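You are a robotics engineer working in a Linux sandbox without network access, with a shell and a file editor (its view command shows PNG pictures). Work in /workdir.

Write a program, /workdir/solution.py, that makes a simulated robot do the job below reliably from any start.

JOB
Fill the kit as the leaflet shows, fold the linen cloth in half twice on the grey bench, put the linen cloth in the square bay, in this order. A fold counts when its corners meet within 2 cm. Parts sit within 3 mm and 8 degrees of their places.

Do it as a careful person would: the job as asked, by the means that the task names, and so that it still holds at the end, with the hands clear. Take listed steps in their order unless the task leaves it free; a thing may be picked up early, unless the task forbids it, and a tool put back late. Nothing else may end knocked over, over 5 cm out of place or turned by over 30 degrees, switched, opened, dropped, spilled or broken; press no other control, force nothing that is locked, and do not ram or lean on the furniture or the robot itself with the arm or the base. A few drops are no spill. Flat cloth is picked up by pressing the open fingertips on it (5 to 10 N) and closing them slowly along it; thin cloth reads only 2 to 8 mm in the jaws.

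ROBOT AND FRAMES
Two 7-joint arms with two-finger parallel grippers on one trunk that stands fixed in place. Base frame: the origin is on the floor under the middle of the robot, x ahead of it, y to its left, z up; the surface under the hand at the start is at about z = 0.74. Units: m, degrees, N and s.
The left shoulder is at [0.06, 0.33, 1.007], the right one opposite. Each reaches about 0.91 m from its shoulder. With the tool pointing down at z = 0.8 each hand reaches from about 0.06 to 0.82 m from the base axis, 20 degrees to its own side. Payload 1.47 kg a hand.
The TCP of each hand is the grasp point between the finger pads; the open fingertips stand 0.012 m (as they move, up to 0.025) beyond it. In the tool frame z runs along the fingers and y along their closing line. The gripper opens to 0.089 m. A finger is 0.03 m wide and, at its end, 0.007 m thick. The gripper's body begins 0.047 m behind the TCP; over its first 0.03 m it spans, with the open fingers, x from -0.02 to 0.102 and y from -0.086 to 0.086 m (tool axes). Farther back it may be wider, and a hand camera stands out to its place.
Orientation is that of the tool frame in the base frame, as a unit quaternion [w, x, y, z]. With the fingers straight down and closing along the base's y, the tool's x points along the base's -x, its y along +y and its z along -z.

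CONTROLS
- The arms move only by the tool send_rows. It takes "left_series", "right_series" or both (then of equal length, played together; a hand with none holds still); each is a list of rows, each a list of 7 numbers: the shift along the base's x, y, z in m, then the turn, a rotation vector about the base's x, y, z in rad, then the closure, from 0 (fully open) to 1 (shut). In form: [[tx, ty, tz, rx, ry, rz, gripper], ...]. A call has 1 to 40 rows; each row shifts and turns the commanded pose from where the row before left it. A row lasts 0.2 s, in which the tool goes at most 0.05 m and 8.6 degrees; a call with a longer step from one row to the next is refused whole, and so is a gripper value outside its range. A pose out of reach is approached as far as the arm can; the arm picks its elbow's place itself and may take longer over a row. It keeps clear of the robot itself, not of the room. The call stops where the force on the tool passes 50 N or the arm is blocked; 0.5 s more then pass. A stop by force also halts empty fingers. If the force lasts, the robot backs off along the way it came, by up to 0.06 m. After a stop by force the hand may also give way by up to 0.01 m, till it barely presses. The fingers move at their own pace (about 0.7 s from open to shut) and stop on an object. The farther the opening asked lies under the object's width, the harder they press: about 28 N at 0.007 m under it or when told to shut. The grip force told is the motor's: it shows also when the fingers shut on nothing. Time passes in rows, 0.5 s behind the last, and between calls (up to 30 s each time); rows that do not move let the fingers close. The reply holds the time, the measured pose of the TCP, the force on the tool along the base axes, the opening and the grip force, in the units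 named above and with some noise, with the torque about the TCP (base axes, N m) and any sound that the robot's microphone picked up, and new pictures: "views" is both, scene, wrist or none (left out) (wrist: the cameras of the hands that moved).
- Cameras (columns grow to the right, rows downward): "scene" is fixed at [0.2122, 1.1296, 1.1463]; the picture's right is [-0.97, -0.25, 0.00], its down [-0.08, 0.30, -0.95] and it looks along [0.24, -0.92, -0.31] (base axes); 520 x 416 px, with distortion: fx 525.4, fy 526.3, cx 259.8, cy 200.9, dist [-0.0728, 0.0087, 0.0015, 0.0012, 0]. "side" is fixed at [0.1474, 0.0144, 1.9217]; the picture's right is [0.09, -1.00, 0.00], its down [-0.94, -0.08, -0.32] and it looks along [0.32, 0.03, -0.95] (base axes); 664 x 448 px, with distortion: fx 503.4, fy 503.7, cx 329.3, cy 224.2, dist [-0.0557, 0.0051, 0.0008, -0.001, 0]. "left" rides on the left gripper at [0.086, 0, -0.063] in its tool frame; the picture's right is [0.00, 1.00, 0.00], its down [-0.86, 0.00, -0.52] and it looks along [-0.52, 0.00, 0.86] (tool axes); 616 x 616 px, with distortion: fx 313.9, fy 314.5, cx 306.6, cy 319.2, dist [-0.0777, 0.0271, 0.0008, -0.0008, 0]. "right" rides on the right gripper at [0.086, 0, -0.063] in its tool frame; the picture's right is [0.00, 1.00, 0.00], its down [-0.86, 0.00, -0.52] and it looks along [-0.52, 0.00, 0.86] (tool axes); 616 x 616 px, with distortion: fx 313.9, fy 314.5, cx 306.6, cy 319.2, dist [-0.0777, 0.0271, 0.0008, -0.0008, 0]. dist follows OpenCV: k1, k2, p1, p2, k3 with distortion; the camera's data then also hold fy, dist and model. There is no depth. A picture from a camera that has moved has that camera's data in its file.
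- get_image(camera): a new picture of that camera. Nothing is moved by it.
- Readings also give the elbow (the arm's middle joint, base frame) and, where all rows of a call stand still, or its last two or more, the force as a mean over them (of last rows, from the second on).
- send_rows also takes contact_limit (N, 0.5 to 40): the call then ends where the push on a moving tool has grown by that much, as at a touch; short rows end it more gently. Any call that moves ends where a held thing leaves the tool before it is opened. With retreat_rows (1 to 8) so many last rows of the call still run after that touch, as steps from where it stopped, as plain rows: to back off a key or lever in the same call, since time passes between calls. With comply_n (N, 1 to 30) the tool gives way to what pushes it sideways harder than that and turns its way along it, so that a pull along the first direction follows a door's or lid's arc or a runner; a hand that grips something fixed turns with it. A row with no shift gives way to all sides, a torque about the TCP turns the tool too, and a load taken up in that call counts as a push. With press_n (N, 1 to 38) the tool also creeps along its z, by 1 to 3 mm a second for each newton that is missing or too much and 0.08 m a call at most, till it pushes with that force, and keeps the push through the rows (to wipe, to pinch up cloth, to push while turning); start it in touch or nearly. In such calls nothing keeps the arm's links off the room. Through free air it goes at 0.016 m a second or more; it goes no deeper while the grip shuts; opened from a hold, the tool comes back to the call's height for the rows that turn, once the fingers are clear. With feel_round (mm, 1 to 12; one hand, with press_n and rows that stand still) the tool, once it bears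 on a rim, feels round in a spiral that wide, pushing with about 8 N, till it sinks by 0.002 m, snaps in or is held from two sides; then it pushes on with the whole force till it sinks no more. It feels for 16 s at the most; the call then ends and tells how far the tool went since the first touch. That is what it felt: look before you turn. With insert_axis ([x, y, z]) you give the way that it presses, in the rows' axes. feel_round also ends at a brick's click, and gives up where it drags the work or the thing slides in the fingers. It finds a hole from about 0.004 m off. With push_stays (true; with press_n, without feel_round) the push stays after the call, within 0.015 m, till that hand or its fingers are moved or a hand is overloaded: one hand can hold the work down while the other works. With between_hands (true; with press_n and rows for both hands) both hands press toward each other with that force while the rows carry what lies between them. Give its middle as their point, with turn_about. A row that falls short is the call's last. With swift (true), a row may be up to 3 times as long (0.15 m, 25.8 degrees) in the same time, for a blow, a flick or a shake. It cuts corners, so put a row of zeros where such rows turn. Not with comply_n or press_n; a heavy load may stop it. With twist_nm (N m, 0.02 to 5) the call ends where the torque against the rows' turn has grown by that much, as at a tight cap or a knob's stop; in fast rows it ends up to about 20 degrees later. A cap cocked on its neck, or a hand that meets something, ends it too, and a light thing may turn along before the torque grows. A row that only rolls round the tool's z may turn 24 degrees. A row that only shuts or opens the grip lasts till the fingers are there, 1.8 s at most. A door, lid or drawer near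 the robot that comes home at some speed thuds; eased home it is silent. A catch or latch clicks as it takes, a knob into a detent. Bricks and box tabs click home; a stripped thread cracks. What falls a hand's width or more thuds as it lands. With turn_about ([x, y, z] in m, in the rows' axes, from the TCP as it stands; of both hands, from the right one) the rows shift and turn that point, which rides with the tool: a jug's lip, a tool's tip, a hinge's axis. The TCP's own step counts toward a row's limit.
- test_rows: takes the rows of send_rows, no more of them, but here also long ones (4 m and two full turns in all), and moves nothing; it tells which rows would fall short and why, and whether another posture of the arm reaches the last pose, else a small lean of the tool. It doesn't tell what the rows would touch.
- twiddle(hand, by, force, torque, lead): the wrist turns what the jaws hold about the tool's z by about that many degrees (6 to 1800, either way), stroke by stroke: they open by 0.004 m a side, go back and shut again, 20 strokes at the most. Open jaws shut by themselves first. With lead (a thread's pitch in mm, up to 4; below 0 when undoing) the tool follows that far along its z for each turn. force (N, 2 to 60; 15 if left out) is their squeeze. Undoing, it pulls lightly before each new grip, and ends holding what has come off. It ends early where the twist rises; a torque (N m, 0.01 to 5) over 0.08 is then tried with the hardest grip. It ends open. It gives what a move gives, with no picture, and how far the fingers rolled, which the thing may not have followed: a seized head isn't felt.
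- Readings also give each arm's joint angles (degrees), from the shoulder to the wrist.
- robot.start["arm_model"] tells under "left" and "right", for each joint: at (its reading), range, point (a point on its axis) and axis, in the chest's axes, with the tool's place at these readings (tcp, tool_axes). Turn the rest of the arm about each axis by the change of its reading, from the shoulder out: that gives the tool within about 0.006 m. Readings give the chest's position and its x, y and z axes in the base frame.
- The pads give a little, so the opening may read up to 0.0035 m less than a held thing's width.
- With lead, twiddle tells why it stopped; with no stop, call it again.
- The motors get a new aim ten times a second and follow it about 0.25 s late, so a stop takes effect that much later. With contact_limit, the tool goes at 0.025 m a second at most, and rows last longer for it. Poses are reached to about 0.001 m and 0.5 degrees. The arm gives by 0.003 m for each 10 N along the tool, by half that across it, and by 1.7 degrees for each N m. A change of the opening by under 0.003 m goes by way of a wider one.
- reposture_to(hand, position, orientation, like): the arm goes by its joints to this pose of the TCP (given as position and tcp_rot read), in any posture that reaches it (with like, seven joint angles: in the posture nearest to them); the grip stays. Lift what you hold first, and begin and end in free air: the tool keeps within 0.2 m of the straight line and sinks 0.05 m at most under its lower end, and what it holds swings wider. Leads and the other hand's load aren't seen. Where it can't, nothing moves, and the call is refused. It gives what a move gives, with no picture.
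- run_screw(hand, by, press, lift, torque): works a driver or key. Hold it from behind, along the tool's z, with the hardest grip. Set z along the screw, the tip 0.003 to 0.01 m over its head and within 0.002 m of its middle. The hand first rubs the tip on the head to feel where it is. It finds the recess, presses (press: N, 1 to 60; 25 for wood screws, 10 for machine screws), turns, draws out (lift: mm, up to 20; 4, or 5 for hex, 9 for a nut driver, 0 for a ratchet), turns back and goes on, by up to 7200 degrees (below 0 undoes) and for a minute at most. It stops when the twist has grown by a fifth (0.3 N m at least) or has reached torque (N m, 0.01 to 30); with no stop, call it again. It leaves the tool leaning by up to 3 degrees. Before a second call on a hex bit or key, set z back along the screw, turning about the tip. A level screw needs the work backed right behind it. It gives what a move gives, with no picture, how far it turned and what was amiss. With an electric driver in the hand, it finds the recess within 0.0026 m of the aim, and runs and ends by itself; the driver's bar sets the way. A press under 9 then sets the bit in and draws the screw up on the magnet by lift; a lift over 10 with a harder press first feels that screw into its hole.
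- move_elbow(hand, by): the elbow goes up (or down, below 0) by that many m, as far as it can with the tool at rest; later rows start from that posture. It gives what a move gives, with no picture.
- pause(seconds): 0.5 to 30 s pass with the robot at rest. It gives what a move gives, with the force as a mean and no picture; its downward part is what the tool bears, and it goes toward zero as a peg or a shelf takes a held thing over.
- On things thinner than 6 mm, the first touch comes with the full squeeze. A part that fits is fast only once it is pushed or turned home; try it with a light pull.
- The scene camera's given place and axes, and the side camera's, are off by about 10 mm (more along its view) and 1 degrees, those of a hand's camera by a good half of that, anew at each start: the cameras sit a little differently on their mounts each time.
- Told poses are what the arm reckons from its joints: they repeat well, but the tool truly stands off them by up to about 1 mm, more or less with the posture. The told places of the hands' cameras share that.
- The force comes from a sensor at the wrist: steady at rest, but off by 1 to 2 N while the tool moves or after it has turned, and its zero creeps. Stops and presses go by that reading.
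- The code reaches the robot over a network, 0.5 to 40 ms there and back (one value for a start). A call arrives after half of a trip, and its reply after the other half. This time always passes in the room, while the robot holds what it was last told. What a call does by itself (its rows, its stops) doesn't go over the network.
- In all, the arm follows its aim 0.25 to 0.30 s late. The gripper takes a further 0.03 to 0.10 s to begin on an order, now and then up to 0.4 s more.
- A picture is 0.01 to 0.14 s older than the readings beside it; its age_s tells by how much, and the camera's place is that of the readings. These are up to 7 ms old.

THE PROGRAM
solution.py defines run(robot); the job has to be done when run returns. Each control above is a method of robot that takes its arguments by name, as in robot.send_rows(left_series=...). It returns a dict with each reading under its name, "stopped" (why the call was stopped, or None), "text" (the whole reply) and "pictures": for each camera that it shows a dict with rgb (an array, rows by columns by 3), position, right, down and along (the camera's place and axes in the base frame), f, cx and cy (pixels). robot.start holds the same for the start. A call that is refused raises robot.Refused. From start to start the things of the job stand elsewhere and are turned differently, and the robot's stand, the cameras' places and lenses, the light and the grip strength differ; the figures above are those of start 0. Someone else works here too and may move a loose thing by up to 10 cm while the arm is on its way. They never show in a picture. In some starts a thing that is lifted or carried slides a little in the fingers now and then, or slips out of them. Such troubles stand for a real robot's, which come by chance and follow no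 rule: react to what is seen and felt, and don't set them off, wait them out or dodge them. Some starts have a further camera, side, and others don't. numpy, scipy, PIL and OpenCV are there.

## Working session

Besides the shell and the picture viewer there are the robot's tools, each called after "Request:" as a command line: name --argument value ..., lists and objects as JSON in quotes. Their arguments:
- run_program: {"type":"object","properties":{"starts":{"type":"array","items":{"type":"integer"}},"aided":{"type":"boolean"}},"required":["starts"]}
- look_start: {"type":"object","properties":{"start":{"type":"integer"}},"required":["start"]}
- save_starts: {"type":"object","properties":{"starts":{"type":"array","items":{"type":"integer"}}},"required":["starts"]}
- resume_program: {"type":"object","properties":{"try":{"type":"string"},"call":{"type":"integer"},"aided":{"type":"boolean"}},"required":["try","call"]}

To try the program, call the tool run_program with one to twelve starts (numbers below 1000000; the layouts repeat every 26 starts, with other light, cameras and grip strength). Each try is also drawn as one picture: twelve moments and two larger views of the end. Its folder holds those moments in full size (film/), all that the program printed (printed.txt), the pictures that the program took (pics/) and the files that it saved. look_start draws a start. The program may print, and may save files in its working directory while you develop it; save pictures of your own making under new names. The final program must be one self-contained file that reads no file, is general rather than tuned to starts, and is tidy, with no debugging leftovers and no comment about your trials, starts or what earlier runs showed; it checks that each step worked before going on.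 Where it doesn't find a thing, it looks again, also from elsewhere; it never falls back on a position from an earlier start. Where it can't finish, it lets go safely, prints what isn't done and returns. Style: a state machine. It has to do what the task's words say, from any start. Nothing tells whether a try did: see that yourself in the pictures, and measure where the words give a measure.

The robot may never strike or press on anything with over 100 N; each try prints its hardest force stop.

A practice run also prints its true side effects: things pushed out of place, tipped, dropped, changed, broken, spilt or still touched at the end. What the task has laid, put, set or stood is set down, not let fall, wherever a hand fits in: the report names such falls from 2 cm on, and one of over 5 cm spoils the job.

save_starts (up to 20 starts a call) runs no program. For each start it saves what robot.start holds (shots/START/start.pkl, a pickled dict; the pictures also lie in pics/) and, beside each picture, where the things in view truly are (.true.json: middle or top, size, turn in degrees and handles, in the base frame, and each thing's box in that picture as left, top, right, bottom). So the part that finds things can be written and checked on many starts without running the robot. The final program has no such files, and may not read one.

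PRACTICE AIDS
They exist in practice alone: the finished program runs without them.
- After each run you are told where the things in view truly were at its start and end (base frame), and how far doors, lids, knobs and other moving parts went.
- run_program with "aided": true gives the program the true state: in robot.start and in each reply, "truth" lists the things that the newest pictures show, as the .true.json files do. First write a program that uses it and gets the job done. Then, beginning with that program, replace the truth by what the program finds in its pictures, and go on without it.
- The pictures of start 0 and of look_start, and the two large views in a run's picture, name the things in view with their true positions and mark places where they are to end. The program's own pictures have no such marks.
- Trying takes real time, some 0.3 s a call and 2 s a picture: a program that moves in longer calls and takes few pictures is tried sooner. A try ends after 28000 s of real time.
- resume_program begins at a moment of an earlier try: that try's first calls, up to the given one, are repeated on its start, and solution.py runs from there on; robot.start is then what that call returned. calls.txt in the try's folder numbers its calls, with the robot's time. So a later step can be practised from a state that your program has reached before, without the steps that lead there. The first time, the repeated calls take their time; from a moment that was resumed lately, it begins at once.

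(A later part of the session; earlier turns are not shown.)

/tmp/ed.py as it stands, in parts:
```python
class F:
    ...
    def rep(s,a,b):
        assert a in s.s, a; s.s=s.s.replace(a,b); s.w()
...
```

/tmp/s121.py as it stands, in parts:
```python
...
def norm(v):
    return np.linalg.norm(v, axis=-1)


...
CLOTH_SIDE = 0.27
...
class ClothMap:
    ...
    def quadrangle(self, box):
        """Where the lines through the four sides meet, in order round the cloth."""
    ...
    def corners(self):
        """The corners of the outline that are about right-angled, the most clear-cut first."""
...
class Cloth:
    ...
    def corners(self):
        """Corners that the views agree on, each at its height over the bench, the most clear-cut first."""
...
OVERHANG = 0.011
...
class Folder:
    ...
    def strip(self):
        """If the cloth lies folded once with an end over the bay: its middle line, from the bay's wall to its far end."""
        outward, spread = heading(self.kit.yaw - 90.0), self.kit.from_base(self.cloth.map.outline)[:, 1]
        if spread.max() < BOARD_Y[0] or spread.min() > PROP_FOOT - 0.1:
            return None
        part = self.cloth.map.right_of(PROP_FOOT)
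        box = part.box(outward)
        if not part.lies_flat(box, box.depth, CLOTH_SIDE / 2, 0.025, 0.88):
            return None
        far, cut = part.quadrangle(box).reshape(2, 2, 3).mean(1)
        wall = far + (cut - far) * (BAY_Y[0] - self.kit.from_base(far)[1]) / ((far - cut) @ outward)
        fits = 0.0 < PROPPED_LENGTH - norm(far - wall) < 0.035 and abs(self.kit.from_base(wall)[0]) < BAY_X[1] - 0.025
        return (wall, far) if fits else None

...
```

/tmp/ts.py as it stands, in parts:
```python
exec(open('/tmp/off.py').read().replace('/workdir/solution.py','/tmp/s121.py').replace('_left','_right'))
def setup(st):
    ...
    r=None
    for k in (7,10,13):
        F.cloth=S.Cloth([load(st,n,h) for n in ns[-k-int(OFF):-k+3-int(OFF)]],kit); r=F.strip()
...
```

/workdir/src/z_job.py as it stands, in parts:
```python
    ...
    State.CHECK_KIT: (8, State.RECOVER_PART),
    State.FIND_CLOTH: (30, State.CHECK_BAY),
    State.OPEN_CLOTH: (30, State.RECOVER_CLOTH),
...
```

```bash
cd /workdir; PYTHONPATH=/tmp python3 - <<'E'
from ed import F
f=F('i_folder.py')
f.rep('''        far, cut = part.quadrangle(box).reshape(2, 2, 3).mean(1)
''','''        corners = part.quadrangle(box)
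        if norm(corners[0] - corners[1]) < CLOTH_SIDE / 2 - 0.01:
            return None
        far, cut = corners.reshape(2, 2, 3).mean(1)
''')
f.rep("norm(far - wall) < 0.035 and","norm(far - wall) < 2 * OVERHANG and")
f=F('z_job.py')
f.rep("State.FIND_CLOTH: (30,","State.FIND_CLOTH: (24,")
E
cat src/*.py > solution.py; grep -n "^CLOTH_SIDE" solution.py; python3 -m pyflakes solution.py 2>&1 | head -5; diff final_121.py solution.py | grep -c '^[<>]'
sed 's#/tmp/s121.py#/workdir/solution.py#' /tmp/ts.py > /tmp/ts2.py; sed -i 's/for k in (7,10,13)/for k in (13,)/' /tmp/ts2.py
(OMP_NUM_THREADS=1 timeout 30 python3 /tmp/ts2.py 83 86 > /tmp/oa 2>&1 & OMP_NUM_THREADS=1 timeout 30 python3 /tmp/ts2.py 78 80 > /tmp/ob 2>&1 ; wait); cat /tmp/oa /tmp/ob | cut -c1-60; for s in 78 81 80; do ls runs/121_start$s/pics/*_right.png | wc -l; tail -1 runs/121_start$s/calls.txt | cut -c1-80; done; cp solution.py final_122.py
```

```text
1333:CLOTH_SIDE = 0.27
python3.13: No module named pyflakes
39
83 13 | packet 0.136 0.1401 0.949 [0.007  0.0018 0.0015 0.00
86 13 over 0.0117 w 0.138 fill 0.974 endw 0.1339 gaps [0.006
78 13 over 0.011 w 0.135 fill 0.969 endw 0.1262 gaps [0.0049
80 13 over 0.0078 w 0.1376 fill 0.974 endw 0.135 gaps [0.003
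72
731 1384.6 s send_rows
82
827 1634.1 s send_rows
30
440 827.1 s send_rows
```

```bash
cd /workdir; sed -i 's#if norm(corners\[0\] - corners\[1\]) < CLOTH_SIDE / 2 - 0.01:#if norm(corners[0] - corners[1]) < CLOTH_SIDE / 2 - 0.005:#' src/i_folder.py; sed -i 's/State.FIND_CLOTH: (24,/State.FIND_CLOTH: (22,/' src/z_job.py; cat src/*.py > solution.py; python3 -c "import solution"; grep -n "corners\[0\] - corners\[1\]" solution.py; cp solution.py final_122.py
```

```text
2101:        if norm(corners[0] - corners[1]) < CLOTH_SIDE / 2 - 0.005:
```

Request:
run_program --starts '[90,91,92,93,94,95,96,97,98,99]'

```text
start 90: the program ran to its end; ended at 903 s after 482 calls; force stops 0; side effects: none; picture: runs/122_start90/film.png
truly, at the start (base frame, m): green gel jar middle [0.352, 0.586, 0.754], turned -76.0 degrees; blue gel jar middle [0.418, 0.545, 0.754], turned -21.0 degrees; pink gel jar middle [0.565, 0.361, 0.766], turned -106.0 degrees; purple gel jar middle [0.513, 0.475, 0.766], turned -46.0 degrees; beige gel jar middle [0.3, 0.512, 0.76], turned 10.0 degrees; ring mould middle [0.469, 0.345, 0.763], turned -86.0 degrees; mixing beaker middle [0.421, 0.436, 0.772], turned 59.0 degrees; gloss bottle middle [0.35, 0.359, 0.791], turned 64.0 degrees; yellow tint bottle middle [0.612, 0.478, 0.787], turned 55.0 degrees; red tint bottle middle [0.639, 0.569, 0.751], turned 175.0 degrees; small resin bottle middle [0.537, 0.574, 0.787], turned 170.0 degrees; linen cloth middle [0.513, -0.274, 0.754], its own corners [[0.564, -0.354, 0.741], [0.525, -0.271, 0.74], [0.44, -0.202, 0.743], [0.396, -0.287, 0.741]], 27% lying open; grey bench top [0.685, 0.255, 0.74], turned -90.0 degrees; square bay top [0.462, 0.044, 0.757], turned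 -90.0 degrees; class kit middle [0.462, 0.127, 0.762], turned -90.0 degrees; kit board middle [0.58, 0.225, 0.75], turned -90.0 degrees
truly, at the end (base frame, m): green gel jar middle [0.435, 0.165, 0.774], turned -136.0 degrees; blue gel jar middle [0.489, 0.165, 0.774], turned -66.0 degrees; pink gel jar middle [0.435, 0.273, 0.774], turned -151.0 degrees; purple gel jar middle [0.49, 0.273, 0.774], turned -103.0 degrees; beige gel jar middle [0.435, 0.219, 0.774], turned -154.0 degrees; ring mould middle [0.38, 0.165, 0.771], turned -57.0 degrees; mixing beaker middle [0.382, 0.273, 0.78], turned 23.0 degrees; gloss bottle middle [0.49, 0.219, 0.799], turned 63.0 degrees; yellow tint bottle middle [0.543, 0.165, 0.795], turned 25.0 degrees; red tint bottle middle [0.544, 0.272, 0.795], turned 58.0 degrees; small resin bottle middle [0.543, 0.219, 0.807], turned 95.0 degrees; linen cloth middle [0.462, 0.022, 0.762], its own corners [[0.397, -0.037, 0.758], [0.4, -0.038, 0.758], [0.396, -0.044, 0.759], [0.401, -0.043, 0.769]], 25% lying open; square bay top [0.462, 0.045, 0.757], turned -90.0 degrees
PICK_PART: the mixing beaker has moved

start 91: the program ran to its end; ended at 879 s after 490 calls; force stops 0; side effects: none; picture: runs/122_start91/film.png
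truly, at the start (base frame, m): green gel jar middle [0.377, 0.491, 0.766], turned 99.0 degrees; blue gel jar middle [0.403, 0.395, 0.766], turned -75.0 degrees; pink gel jar middle [0.655, 0.421, 0.766], turned 144.0 degrees; purple gel jar middle [0.451, 0.529, 0.766], turned -170.0 degrees; beige gel jar middle [0.587, 0.594, 0.754], turned 71.0 degrees; ring mould middle [0.476, 0.405, 0.763], turned -90.0 degrees; mixing beaker middle [0.492, 0.609, 0.76], turned 0.0 degrees; gloss bottle middle [0.528, 0.446, 0.791], turned -163.0 degrees; yellow tint bottle middle [0.508, 0.55, 0.787], turned -113.0 degrees; red tint bottle middle [0.655, 0.531, 0.787], turned -177.0 degrees; small resin bottle middle [0.721, 0.568, 0.799], turned 125.0 degrees; linen cloth middle [0.491, -0.214, 0.755], its own corners [[0.57, -0.287, 0.741], [0.511, -0.222, 0.741], [0.418, -0.149, 0.741], [0.382, -0.254, 0.741]], 27% lying open; grey bench top [0.735, 0.305, 0.74], turned -90.0 degrees; square bay top [0.512, 0.094, 0.757], turned -90.0 degrees; class kit middle [0.512, 0.177, 0.762], turned -90.0 degrees; kit board middle [0.63, 0.275, 0.75], turned -90.0 degrees
truly, at the end (base frame, m): green gel jar middle [0.485, 0.213, 0.774], turned 54.0 degrees; blue gel jar middle [0.539, 0.213, 0.774], turned -104.0 degrees; pink gel jar middle [0.484, 0.321, 0.774], turned 41.0 degrees; purple gel jar middle [0.539, 0.321, 0.774], turned 115.0 degrees; beige gel jar middle [0.484, 0.265, 0.78], turned -20.0 degrees; ring mould middle [0.431, 0.213, 0.771], turned -120.0 degrees; mixing beaker middle [0.432, 0.321, 0.78], turned -43.0 degrees; gloss bottle middle [0.539, 0.267, 0.799], turned -178.0 degrees; yellow tint bottle middle [0.593, 0.214, 0.795], turned 172.0 degrees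; red tint bottle middle [0.593, 0.322, 0.795], turned 109.0 degrees; small resin bottle middle [0.593, 0.267, 0.807], turned 65.0 degrees; linen cloth middle [0.51, 0.065, 0.762], its own corners [[0.446, 0.005, 0.758], [0.449, 0.007, 0.759], [0.445, 0.005, 0.766], [0.447, 0.005, 0.769]], 22% lying open; grey bench top [0.735, 0.305, 0.74], turned -90.0 degrees; square bay top [0.512, 0.094, 0.757], turned -90.0 degrees; class kit middle [0.512, 0.177, 0.762], turned -90.0 degrees
PUT_PART: stopped in row 17 (left hand): the held thing left the tool; the commanded pose is now the measured one
PUT_PART: stopped in row 15 (left hand): the held thing left the tool; the commanded pose is now the measured one

start 92: the program ran to its end; ended at 756 s after 426 calls; force stops 0; side effects: none; picture: runs/122_start92/film.png
truly, at the start (base frame, m): green gel jar middle [0.531, 0.543, 0.754], turned -54.0 degrees; blue gel jar middle [0.389, 0.517, 0.754], turned 92.0 degrees; pink gel jar middle [0.334, 0.497, 0.754], turned 137.0 degrees; purple gel jar middle [0.462, 0.513, 0.754], turned 108.0 degrees; beige gel jar middle [0.363, 0.364, 0.766], turned 149.0 degrees; ring mould middle [0.426, 0.305, 0.763], turned -90.0 degrees; mixing beaker middle [0.581, 0.514, 0.757], turned -175.0 degrees; gloss bottle middle [0.614, 0.402, 0.791], turned 150.0 degrees; yellow tint bottle middle [0.574, 0.328, 0.787], turned 153.0 degrees; red tint bottle middle [0.41, 0.432, 0.787], turned 145.0 degrees; small resin bottle middle [0.333, 0.308, 0.799], turned 41.0 degrees; linen cloth middle [0.489, -0.232, 0.756], its own corners [[0.504, -0.355, 0.741], [0.498, -0.263, 0.741], [0.471, -0.141, 0.741], [0.374, -0.204, 0.741]], 28% lying open; grey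 bench top [0.685, 0.205, 0.74], turned -90.0 degrees; square bay top [0.462, -0.006, 0.757], turned -90.0 degrees; class kit middle [0.462, 0.077, 0.762], turned -90.0 degrees; folded green t-shirt middle [0.449, 0.857, 0.771], turned -89.0 degrees
truly, at the end (base frame, m): green gel jar middle [0.435, 0.115, 0.774], turned -69.0 degrees; blue gel jar middle [0.488, 0.115, 0.774], turned 46.0 degrees; pink gel jar middle [0.434, 0.223, 0.774], turned 62.0 degrees; purple gel jar middle [0.488, 0.223, 0.774], turned 33.0 degrees; beige gel jar middle [0.434, 0.169, 0.774], turned 103.0 degrees; ring mould middle [0.38, 0.114, 0.771], turned -120.0 degrees; mixing beaker middle [0.38, 0.222, 0.78], turned -110.0 degrees; gloss bottle middle [0.488, 0.169, 0.799], turned 135.0 degrees; yellow tint bottle middle [0.543, 0.115, 0.795], turned 123.0 degrees; red tint bottle middle [0.542, 0.223, 0.795], turned 70.0 degrees; small resin bottle middle [0.543, 0.169, 0.807], turned -4.0 degrees; linen cloth middle [0.46, -0.031, 0.762], its own corners [[0.396, -0.094, 0.758], [0.399, -0.092, 0.759], [0.397, -0.094, 0.759], [0.398, -0.094, 0.768]], 23% lying open; square bay top [0.462, -0.005, 0.757], turned -90.0 degrees

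start 93: the program ran to its end; ended at 806 s after 430 calls; force stops 0; side effects: none; picture: runs/122_start93/film.png
truly, at the start (base frame, m): green gel jar middle [0.457, 0.369, 0.766], turned 36.0 degrees; blue gel jar middle [0.266, 0.376, 0.766], turned -168.0 degrees; pink gel jar middle [0.268, 0.298, 0.766], turned 46.0 degrees; purple gel jar middle [0.442, 0.492, 0.754], turned -120.0 degrees; beige gel jar middle [0.5, 0.291, 0.766], turned -173.0 degrees; ring mould middle [0.37, 0.331, 0.763], turned 134.0 degrees; mixing beaker middle [0.273, 0.52, 0.76], turned 79.0 degrees; gloss bottle middle [0.561, 0.404, 0.791], turned 178.0 degrees; yellow tint bottle middle [0.373, 0.394, 0.787], turned -156.0 degrees; red tint bottle middle [0.537, 0.35, 0.787], turned 104.0 degrees; small resin bottle middle [0.373, 0.534, 0.787], turned -148.0 degrees; linen cloth middle [0.49, -0.328, 0.759], its own corners [[0.599, -0.369, 0.741], [0.516, -0.328, 0.741], [0.429, -0.272, 0.741], [0.405, -0.408, 0.741]], 24% lying open; grey bench top [0.635, 0.205, 0.74], turned -90.0 degrees; square bay top [0.412, -0.006, 0.757], turned -90.0 degrees; class kit middle [0.412, 0.077, 0.762], turned -90.0 degrees; kit board middle [0.53, 0.175, 0.75], turned -90.0 degrees
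truly, at the end (base frame, m): green gel jar middle [0.385, 0.114, 0.774], turned 21.0 degrees; blue gel jar middle [0.439, 0.114, 0.774], turned -168.0 degrees; pink gel jar middle [0.385, 0.222, 0.774], turned 16.0 degrees; purple gel jar middle [0.44, 0.222, 0.774], turned 165.0 degrees; beige gel jar middle [0.385, 0.168, 0.774], turned -158.0 degrees; ring mould middle [0.331, 0.115, 0.771], turned 104.0 degrees; mixing beaker middle [0.332, 0.222, 0.78], turned 20.0 degrees; gloss bottle middle [0.44, 0.168, 0.799], turned 163.0 degrees; yellow tint bottle middle [0.494, 0.115, 0.795], turned 174.0 degrees; red tint bottle middle [0.494, 0.223, 0.795], turned 29.0 degrees; small resin bottle middle [0.494, 0.169, 0.807], turned 137.0 degrees; linen cloth middle [0.412, -0.029, 0.762], its own corners [[0.347, -0.091, 0.761], [0.351, -0.09, 0.758], [0.349, -0.094, 0.77], [0.351, -0.094, 0.762]], 24% lying open; grey bench top [0.635, 0.205, 0.74], turned -90.0 degrees; square bay top [0.412, -0.005, 0.757], turned -90.0 degrees; green t-shirt middle [0.659, 0.641, 0.775], its own corners (two of the hem, then the upper outer ends) [[0.579, 0.646, 0.742], [0.656, 0.665, 0.742], [0.676, 0.542, 0.741], [0.599, 0.713, 0.743]], the middle of its top edge [0.752, 0.589, 0.742], 18% lying open

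start 94: the program ran to its end; ended at 1813 s after 860 calls; force stops 0; side effects: none; picture: runs/122_start94/film.png
truly, at the start (base frame, m): green gel jar middle [0.469, 0.197, 0.766], turned 109.0 degrees; blue gel jar middle [0.383, 0.194, 0.766], turned 14.0 degrees; pink gel jar middle [0.558, 0.346, 0.766], turned -44.0 degrees; purple gel jar middle [0.569, 0.44, 0.754], turned 25.0 degrees; beige gel jar middle [0.504, 0.41, 0.754], turned -114.0 degrees; ring mould middle [0.494, 0.332, 0.763], turned -169.0 degrees; mixing beaker middle [0.643, 0.242, 0.772], turned 82.0 degrees; gloss bottle middle [0.392, 0.272, 0.791], turned -9.0 degrees; yellow tint bottle middle [0.623, 0.289, 0.787], turned -13.0 degrees; red tint bottle middle [0.573, 0.269, 0.787], turned -105.0 degrees; small resin bottle middle [0.714, 0.332, 0.799], turned -164.0 degrees; linen cloth middle [0.582, -0.378, 0.753], its own corners [[0.59, -0.484, 0.741], [0.589, -0.393, 0.74], [0.534, -0.285, 0.741], [0.501, -0.31, 0.741]], 24% lying open; grey bench top [0.735, 0.105, 0.74], turned -90.0 degrees; square bay top [0.512, -0.106, 0.757], turned -90.0 degrees; class kit middle [0.512, -0.023, 0.762], turned -90.0 degrees; kit board middle [0.63, 0.075, 0.75], turned -90.0 degrees
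truly, at the end (base frame, m): green gel jar middle [0.484, 0.014, 0.774], turned 109.0 degrees; blue gel jar middle [0.539, 0.014, 0.774], turned 44.0 degrees; pink gel jar middle [0.484, 0.122, 0.774], turned -89.0 degrees; purple gel jar middle [0.538, 0.122, 0.774], turned -35.0 degrees; beige gel jar middle [0.484, 0.068, 0.774], turned 141.0 degrees; ring mould middle [0.431, 0.015, 0.771], turned 161.0 degrees; mixing beaker middle [0.431, 0.123, 0.78], turned 97.0 degrees; gloss bottle middle [0.539, 0.069, 0.799], turned 6.0 degrees; yellow tint bottle middle [0.593, 0.014, 0.795], turned -13.0 degrees; red tint bottle middle [0.593, 0.122, 0.795], turned -165.0 degrees; small resin bottle middle [0.593, 0.069, 0.807], turned 72.0 degrees; linen cloth middle [0.491, -0.308, 0.748], its own corners [[0.425, -0.181, 0.782], [0.428, -0.197, 0.789], [0.433, -0.445, 0.742], [0.427, -0.438, 0.743]], 50% lying open; square bay top [0.512, -0.106, 0.757], turned -90.0 degrees; folded green t-shirt middle [0.5, 0.757, 0.771], turned -89.0 degrees; folded green t-shirt middle [0.508, 0.762, 0.75], turned -91.0 degrees
PICK_PART: the fingers missed the beige gel jar
OPEN_CLOTH: stopped in row 18 (right hand): the held thing left the tool; the commanded pose is now the measured one
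OPEN_CLOTH: the cloth is not in the fingers
OPEN_CLOTH: a pose was out of reach
OPEN_CLOTH: a pose was out of reach
OPEN_CLOTH: a pose was out of reach
OPEN_CLOTH: a pose was out of reach
OPEN_CLOTH: a pose was out of reach
OPEN_CLOTH: a pose was out of reach
OPEN_CLOTH: the cloth is taut between the hands
Not done: the second fold, the cloth in the bay

start 95: the program ran to its end; ended at 1170 s after 717 calls; force stops 0; side effects: none; picture: runs/122_start95/film.png
truly, at the start (base frame, m): green gel jar middle [0.443, 0.581, 0.754], turned -90.0 degrees; blue gel jar middle [0.551, 0.427, 0.766], turned -108.0 degrees; pink gel jar middle [0.429, 0.441, 0.766], turned 88.0 degrees; purple gel jar middle [0.668, 0.34, 0.766], turned 169.0 degrees; beige gel jar middle [0.761, 0.518, 0.766], turned 49.0 degrees; ring mould middle [0.432, 0.502, 0.763], turned 59.0 degrees; mixing beaker middle [0.572, 0.555, 0.757], turned -178.0 degrees; gloss bottle middle [0.553, 0.352, 0.791], turned -72.0 degrees; yellow tint bottle middle [0.501, 0.554, 0.775], turned -23.0 degrees; red tint bottle middle [0.715, 0.399, 0.787], turned 1.0 degrees; small resin bottle middle [0.599, 0.348, 0.799], turned 15.0 degrees; linen cloth middle [0.546, -0.233, 0.757], its own corners [[0.595, -0.332, 0.741], [0.562, -0.252, 0.741], [0.511, -0.146, 0.741], [0.434, -0.201, 0.741]], 25% lying open; grey bench top [0.785, 0.255, 0.74], turned -90.0 degrees; square bay top [0.562, 0.044, 0.757], turned -90.0 degrees; class kit middle [0.562, 0.127, 0.762], turned -90.0 degrees; kit board middle [0.68, 0.225, 0.75], turned -90.0 degrees
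truly, at the end (base frame, m): green gel jar middle [0.535, 0.164, 0.774], turned -135.0 degrees; blue gel jar middle [0.59, 0.164, 0.774], turned -153.0 degrees; pink gel jar middle [0.536, 0.271, 0.774], turned -17.0 degrees; purple gel jar middle [0.59, 0.273, 0.774], turned 68.0 degrees; beige gel jar middle [0.536, 0.218, 0.774], turned -11.0 degrees; ring mould middle [0.482, 0.164, 0.771], turned 14.0 degrees; mixing beaker middle [0.482, 0.272, 0.78], turned -157.0 degrees; gloss bottle middle [0.59, 0.218, 0.799], turned -72.0 degrees; yellow tint bottle middle [0.644, 0.164, 0.795], turned -68.0 degrees; red tint bottle middle [0.644, 0.271, 0.795], turned -104.0 degrees; small resin bottle middle [0.644, 0.218, 0.807], turned -30.0 degrees; linen cloth middle [0.556, 0.018, 0.763], its own corners [[0.494, -0.044, 0.758], [0.495, -0.043, 0.759], [0.494, -0.044, 0.76], [0.496, -0.044, 0.758]], 22% lying open; square bay top [0.562, 0.044, 0.757], turned -90.0 degrees; class kit middle [0.562, 0.127, 0.762], turned -90.0 degrees; kit board middle [0.68, 0.225, 0.75], turned -90.0 degrees; class kit leaflet middle [0.844, 0.225, 0.885], turned -90.0 degrees
SIGHT_RIGHT: the kit does not show
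CHECK_BAY: the cloth does not show
FIND_CLOTH: the cloth does not show
CHECK_BAY: the cloth does not show
FIND_CLOTH: the cloth does not show
CHECK_BAY: the cloth does not show
FIND_CLOTH: the cloth does not show
CHECK_BAY: the cloth does not show
FIND_CLOTH: the cloth does not show
CHECK_BAY: the cloth does not show
FIND_CLOTH: the cloth does not show
CHECK_BAY: the cloth does not show
FIND_CLOTH: the cloth does not show
CHECK_BAY: the cloth does not show
FIND_CLOTH: the cloth does not show
CHECK_BAY: the cloth does not show
FIND_CLOTH: the cloth does not show
CHECK_BAY: the cloth does not show
FIND_CLOTH: the cloth does not show
CHECK_BAY: the cloth does not show
FIND_CLOTH: the cloth does not show
CHECK_BAY: the cloth does not show
FIND_CLOTH: the cloth does not show
CHECK_BAY: the cloth does not show
FIND_CLOTH: the cloth does not show
CHECK_BAY: the cloth does not show
FIND_CLOTH: the cloth does not show
CHECK_BAY: the cloth does not show
FIND_CLOTH: the cloth does not show
CHECK_BAY: the cloth does not show
Not done: the cloth in the bay

start 96: the program ran to its end; ended at 832 s after 454 calls; force stops 0; side effects: none; picture: runs/122_start96/film.png
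truly, at the start (base frame, m): green gel jar middle [0.528, 0.274, 0.766], turned -82.0 degrees; blue gel jar middle [0.445, 0.272, 0.766], turned 6.0 degrees; pink gel jar middle [0.491, 0.33, 0.766], turned 161.0 degrees; purple gel jar middle [0.335, 0.348, 0.766], turned 80.0 degrees; beige gel jar middle [0.598, 0.322, 0.766], turned -144.0 degrees; ring mould middle [0.371, 0.461, 0.751], turned 51.0 degrees; mixing beaker middle [0.414, 0.39, 0.772], turned -159.0 degrees; gloss bottle middle [0.477, 0.451, 0.779], turned -96.0 degrees; yellow tint bottle middle [0.547, 0.485, 0.775], turned -54.0 degrees; red tint bottle middle [0.64, 0.386, 0.787], turned -134.0 degrees; small resin bottle middle [0.572, 0.475, 0.754], turned -180.0 degrees; linen cloth middle [0.557, -0.356, 0.76], its own corners [[0.606, -0.461, 0.741], [0.576, -0.372, 0.741], [0.549, -0.287, 0.741], [0.446, -0.321, 0.742]], 25% lying open; grey bench top [0.685, 0.155, 0.74], turned -90.0 degrees; square bay top [0.462, -0.056, 0.757], turned -90.0 degrees; class kit middle [0.462, 0.027, 0.762], turned -90.0 degrees; kit board middle [0.58, 0.125, 0.75], turned -90.0 degrees
truly, at the end (base frame, m): green gel jar middle [0.435, 0.065, 0.774], turned -82.0 degrees; blue gel jar middle [0.489, 0.064, 0.774], turned 6.0 degrees; pink gel jar middle [0.435, 0.173, 0.774], turned 161.0 degrees; purple gel jar middle [0.488, 0.173, 0.774], turned 34.0 degrees; beige gel jar middle [0.434, 0.119, 0.774], turned 141.0 degrees; ring mould middle [0.38, 0.064, 0.771], turned -8.0 degrees; mixing beaker middle [0.38, 0.172, 0.78], turned 156.0 degrees; gloss bottle middle [0.489, 0.119, 0.799], turned -111.0 degrees; yellow tint bottle middle [0.542, 0.065, 0.795], turned -72.0 degrees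; red tint bottle middle [0.542, 0.172, 0.795], turned 166.0 degrees; small resin bottle middle [0.542, 0.119, 0.807], turned 17.0 degrees; linen cloth middle [0.459, -0.08, 0.76], its own corners [[0.393, -0.144, 0.757], [0.395, -0.141, 0.759], [0.394, -0.144, 0.759], [0.398, -0.143, 0.768]], 25% lying open; grey bench top [0.685, 0.155, 0.74], turned -90.0 degrees; square bay top [0.462, -0.055, 0.757], turned -90.0 degrees; folded green t-shirt middle [0.449, 0.807, 0.771], turned -89.0 degrees
PICK_PART: the fingers missed the pink gel jar

start 97: the program ran to its end; ended at 784 s after 432 calls; force stops 0; side effects: none; picture: runs/122_start97/film.png
truly, at the start (base frame, m): green gel jar middle [0.402, 0.555, 0.754], turned 152.0 degrees; blue gel jar middle [0.528, 0.492, 0.766], turned 110.0 degrees; pink gel jar middle [0.611, 0.482, 0.766], turned 110.0 degrees; purple gel jar middle [0.323, 0.558, 0.754], turned -89.0 degrees; beige gel jar middle [0.559, 0.363, 0.766], turned -114.0 degrees; ring mould middle [0.426, 0.355, 0.763], turned -90.0 degrees; mixing beaker middle [0.495, 0.589, 0.76], turned -149.0 degrees; gloss bottle middle [0.663, 0.535, 0.779], turned -26.0 degrees; yellow tint bottle middle [0.487, 0.426, 0.787], turned 61.0 degrees; red tint bottle middle [0.351, 0.485, 0.787], turned 43.0 degrees; small resin bottle middle [0.463, 0.491, 0.799], turned 134.0 degrees; linen cloth middle [0.459, -0.203, 0.756], its own corners [[0.546, -0.279, 0.741], [0.48, -0.217, 0.741], [0.375, -0.135, 0.741], [0.344, -0.221, 0.742]], 28% lying open; grey bench top [0.685, 0.255, 0.74], turned -90.0 degrees; square bay top [0.462, 0.044, 0.757], turned -90.0 degrees; class kit middle [0.462, 0.127, 0.762], turned -90.0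 degrees; kit board middle [0.58, 0.225, 0.75], turned -90.0 degrees
truly, at the end (base frame, m): green gel jar middle [0.434, 0.165, 0.774], turned 107.0 degrees; blue gel jar middle [0.488, 0.165, 0.774], turned 80.0 degrees; pink gel jar middle [0.434, 0.273, 0.774], turned 50.0 degrees; purple gel jar middle [0.488, 0.273, 0.774], turned -179.0 degrees; beige gel jar middle [0.434, 0.219, 0.774], turned -169.0 degrees; ring mould middle [0.381, 0.165, 0.771], turned -120.0 degrees; mixing beaker middle [0.38, 0.273, 0.78], turned 165.0 degrees; gloss bottle middle [0.488, 0.219, 0.799], turned -41.0 degrees; yellow tint bottle middle [0.543, 0.165, 0.795], turned 61.0 degrees; red tint bottle middle [0.543, 0.273, 0.795], turned -47.0 degrees; small resin bottle middle [0.543, 0.219, 0.807], turned 74.0 degrees; linen cloth middle [0.463, 0.019, 0.762], its own corners [[0.397, -0.043, 0.758], [0.399, -0.039, 0.759], [0.398, -0.044, 0.76], [0.403, -0.044, 0.768]], 23% lying open; square bay top [0.462, 0.045, 0.757], turned -90.0 degrees

start 98: the program ran to its end; ended at 1305 s after 710 calls; force stops 0; side effects: none; picture: runs/122_start98/film.png
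truly, at the start (base frame, m): green gel jar middle [0.672, 0.328, 0.766], turned -170.0 degrees; blue gel jar middle [0.75, 0.467, 0.766], turned 137.0 degrees; pink gel jar middle [0.525, 0.335, 0.766], turned -100.0 degrees; purple gel jar middle [0.399, 0.236, 0.76], turned -97.0 degrees; beige gel jar middle [0.662, 0.504, 0.754], turned -92.0 degrees; ring mould middle [0.519, 0.455, 0.763], turned 24.0 degrees; mixing beaker middle [0.54, 0.516, 0.76], turned 86.0 degrees; gloss bottle middle [0.605, 0.498, 0.779], turned -93.0 degrees; yellow tint bottle middle [0.422, 0.393, 0.787], turned 67.0 degrees; red tint bottle middle [0.555, 0.393, 0.787], turned 137.0 degrees; small resin bottle middle [0.616, 0.298, 0.799], turned 125.0 degrees; linen cloth middle [0.539, -0.259, 0.757], its own corners [[0.555, -0.372, 0.741], [0.56, -0.269, 0.741], [0.524, -0.175, 0.741], [0.425, -0.219, 0.741]], 27% lying open; grey bench top [0.785, 0.205, 0.74], turned -90.0 degrees; square bay top [0.562, -0.006, 0.757], turned -90.0 degrees; kit board middle [0.68, 0.175, 0.75], turned -90.0 degrees; class kit middle [0.562, 0.077, 0.762], turned -90.0 degrees
truly, at the end (base frame, m): green gel jar middle [0.534, 0.114, 0.774], turned 175.0 degrees; blue gel jar middle [0.589, 0.114, 0.774], turned 107.0 degrees; pink gel jar middle [0.535, 0.222, 0.774], turned -145.0 degrees; purple gel jar middle [0.589, 0.222, 0.774], turned 54.0 degrees; beige gel jar middle [0.535, 0.169, 0.774], turned -152.0 degrees; ring mould middle [0.481, 0.114, 0.771], turned -36.0 degrees; mixing beaker middle [0.48, 0.222, 0.78], turned 57.0 degrees; gloss bottle middle [0.59, 0.168, 0.799], turned -108.0 degrees; yellow tint bottle middle [0.643, 0.115, 0.795], turned 36.0 degrees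; red tint bottle middle [0.643, 0.222, 0.795], turned 62.0 degrees; small resin bottle middle [0.643, 0.168, 0.807], turned 80.0 degrees; linen cloth middle [0.602, -0.284, 0.745], its own corners [[0.757, -0.373, 0.741], [0.49, -0.373, 0.741], [0.431, -0.239, 0.741], [0.677, -0.157, 0.754]], 64% lying open; square bay top [0.562, -0.006, 0.757], turned -90.0 degrees
OPEN_CLOTH: a pose was out of reach
OPEN_CLOTH: a pose was out of reach
OPEN_CLOTH: a pose was out of reach
OPEN_CLOTH: a pose was out of reach
OPEN_CLOTH: a pose was out of reach
OPEN_CLOTH: a pose was out of reach
OPEN_CLOTH: a pose was out of reach
OPEN_CLOTH: a pose was out of reach
OPEN_CLOTH: a pose was out of reach
OPEN_CLOTH: a pose was out of reach
OPEN_CLOTH: a pose was out of reach
OPEN_CLOTH: a pose was out of reach
OPEN_CLOTH: a pose was out of reach
OPEN_CLOTH: a pose was out of reach
OPEN_CLOTH: a pose was out of reach
OPEN_CLOTH: a pose was out of reach
OPEN_CLOTH: a pose was out of reach
OPEN_CLOTH: a pose was out of reach
OPEN_CLOTH: a pose was out of reach
OPEN_CLOTH: a pose was out of reach
OPEN_CLOTH: a pose was out of reach
Not done: the first fold, the second fold, the cloth in the bay

start 99: the program ran to its end; ended at 820 s after 465 calls; force stops 0; side effects: none; picture: runs/122_start99/film.png
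truly, at the start (base frame, m): green gel jar middle [0.644, 0.496, 0.754], turned -174.0 degrees; blue gel jar middle [0.329, 0.461, 0.766], turned -38.0 degrees; pink gel jar middle [0.488, 0.314, 0.766], turned -154.0 degrees; purple gel jar middle [0.604, 0.304, 0.766], turned -77.0 degrees; beige gel jar middle [0.426, 0.374, 0.766], turned -90.0 degrees; ring mould middle [0.567, 0.364, 0.763], turned -88.0 degrees; mixing beaker middle [0.422, 0.539, 0.76], turned 174.0 degrees; gloss bottle middle [0.535, 0.419, 0.791], turned 83.0 degrees; yellow tint bottle middle [0.3, 0.389, 0.775], turned -49.0 degrees; red tint bottle middle [0.48, 0.406, 0.787], turned 2.0 degrees; small resin bottle middle [0.537, 0.523, 0.787], turned -135.0 degrees; linen cloth middle [0.521, -0.241, 0.758], its own corners [[0.597, -0.328, 0.741], [0.545, -0.248, 0.741], [0.478, -0.158, 0.74], [0.406, -0.265, 0.742]], 28% lying open; grey bench top [0.685, 0.205, 0.74], turned -90.0 degrees; square bay top [0.462, -0.006, 0.757], turned -90.0 degrees; class kit middle [0.462, 0.077, 0.762], turned -90.0 degrees; kit board middle [0.58, 0.175, 0.75], turned -90.0 degrees
truly, at the end (base frame, m): green gel jar middle [0.435, 0.115, 0.774], turned 156.0 degrees; blue gel jar middle [0.489, 0.114, 0.774], turned -41.0 degrees; pink gel jar middle [0.435, 0.222, 0.774], turned 161.0 degrees; purple gel jar middle [0.489, 0.223, 0.774], turned 178.0 degrees; beige gel jar middle [0.434, 0.168, 0.774], turned -135.0 degrees; ring mould middle [0.382, 0.114, 0.771], turned -118.0 degrees; mixing beaker middle [0.38, 0.222, 0.78], turned 129.0 degrees; gloss bottle middle [0.49, 0.168, 0.799], turned 68.0 degrees; yellow tint bottle middle [0.544, 0.115, 0.795], turned -94.0 degrees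; red tint bottle middle [0.543, 0.222, 0.795], turned -72.0 degrees; small resin bottle middle [0.543, 0.169, 0.807], turned 165.0 degrees; linen cloth middle [0.455, -0.026, 0.763], its own corners [[0.423, -0.059, 0.758], [0.388, -0.075, 0.758], [0.387, -0.093, 0.758], [0.388, -0.091, 0.764]], 24% lying open; square bay top [0.462, -0.005, 0.757], turned -90.0 degrees
PICK_PART: the fingers missed the blue gel jar
```

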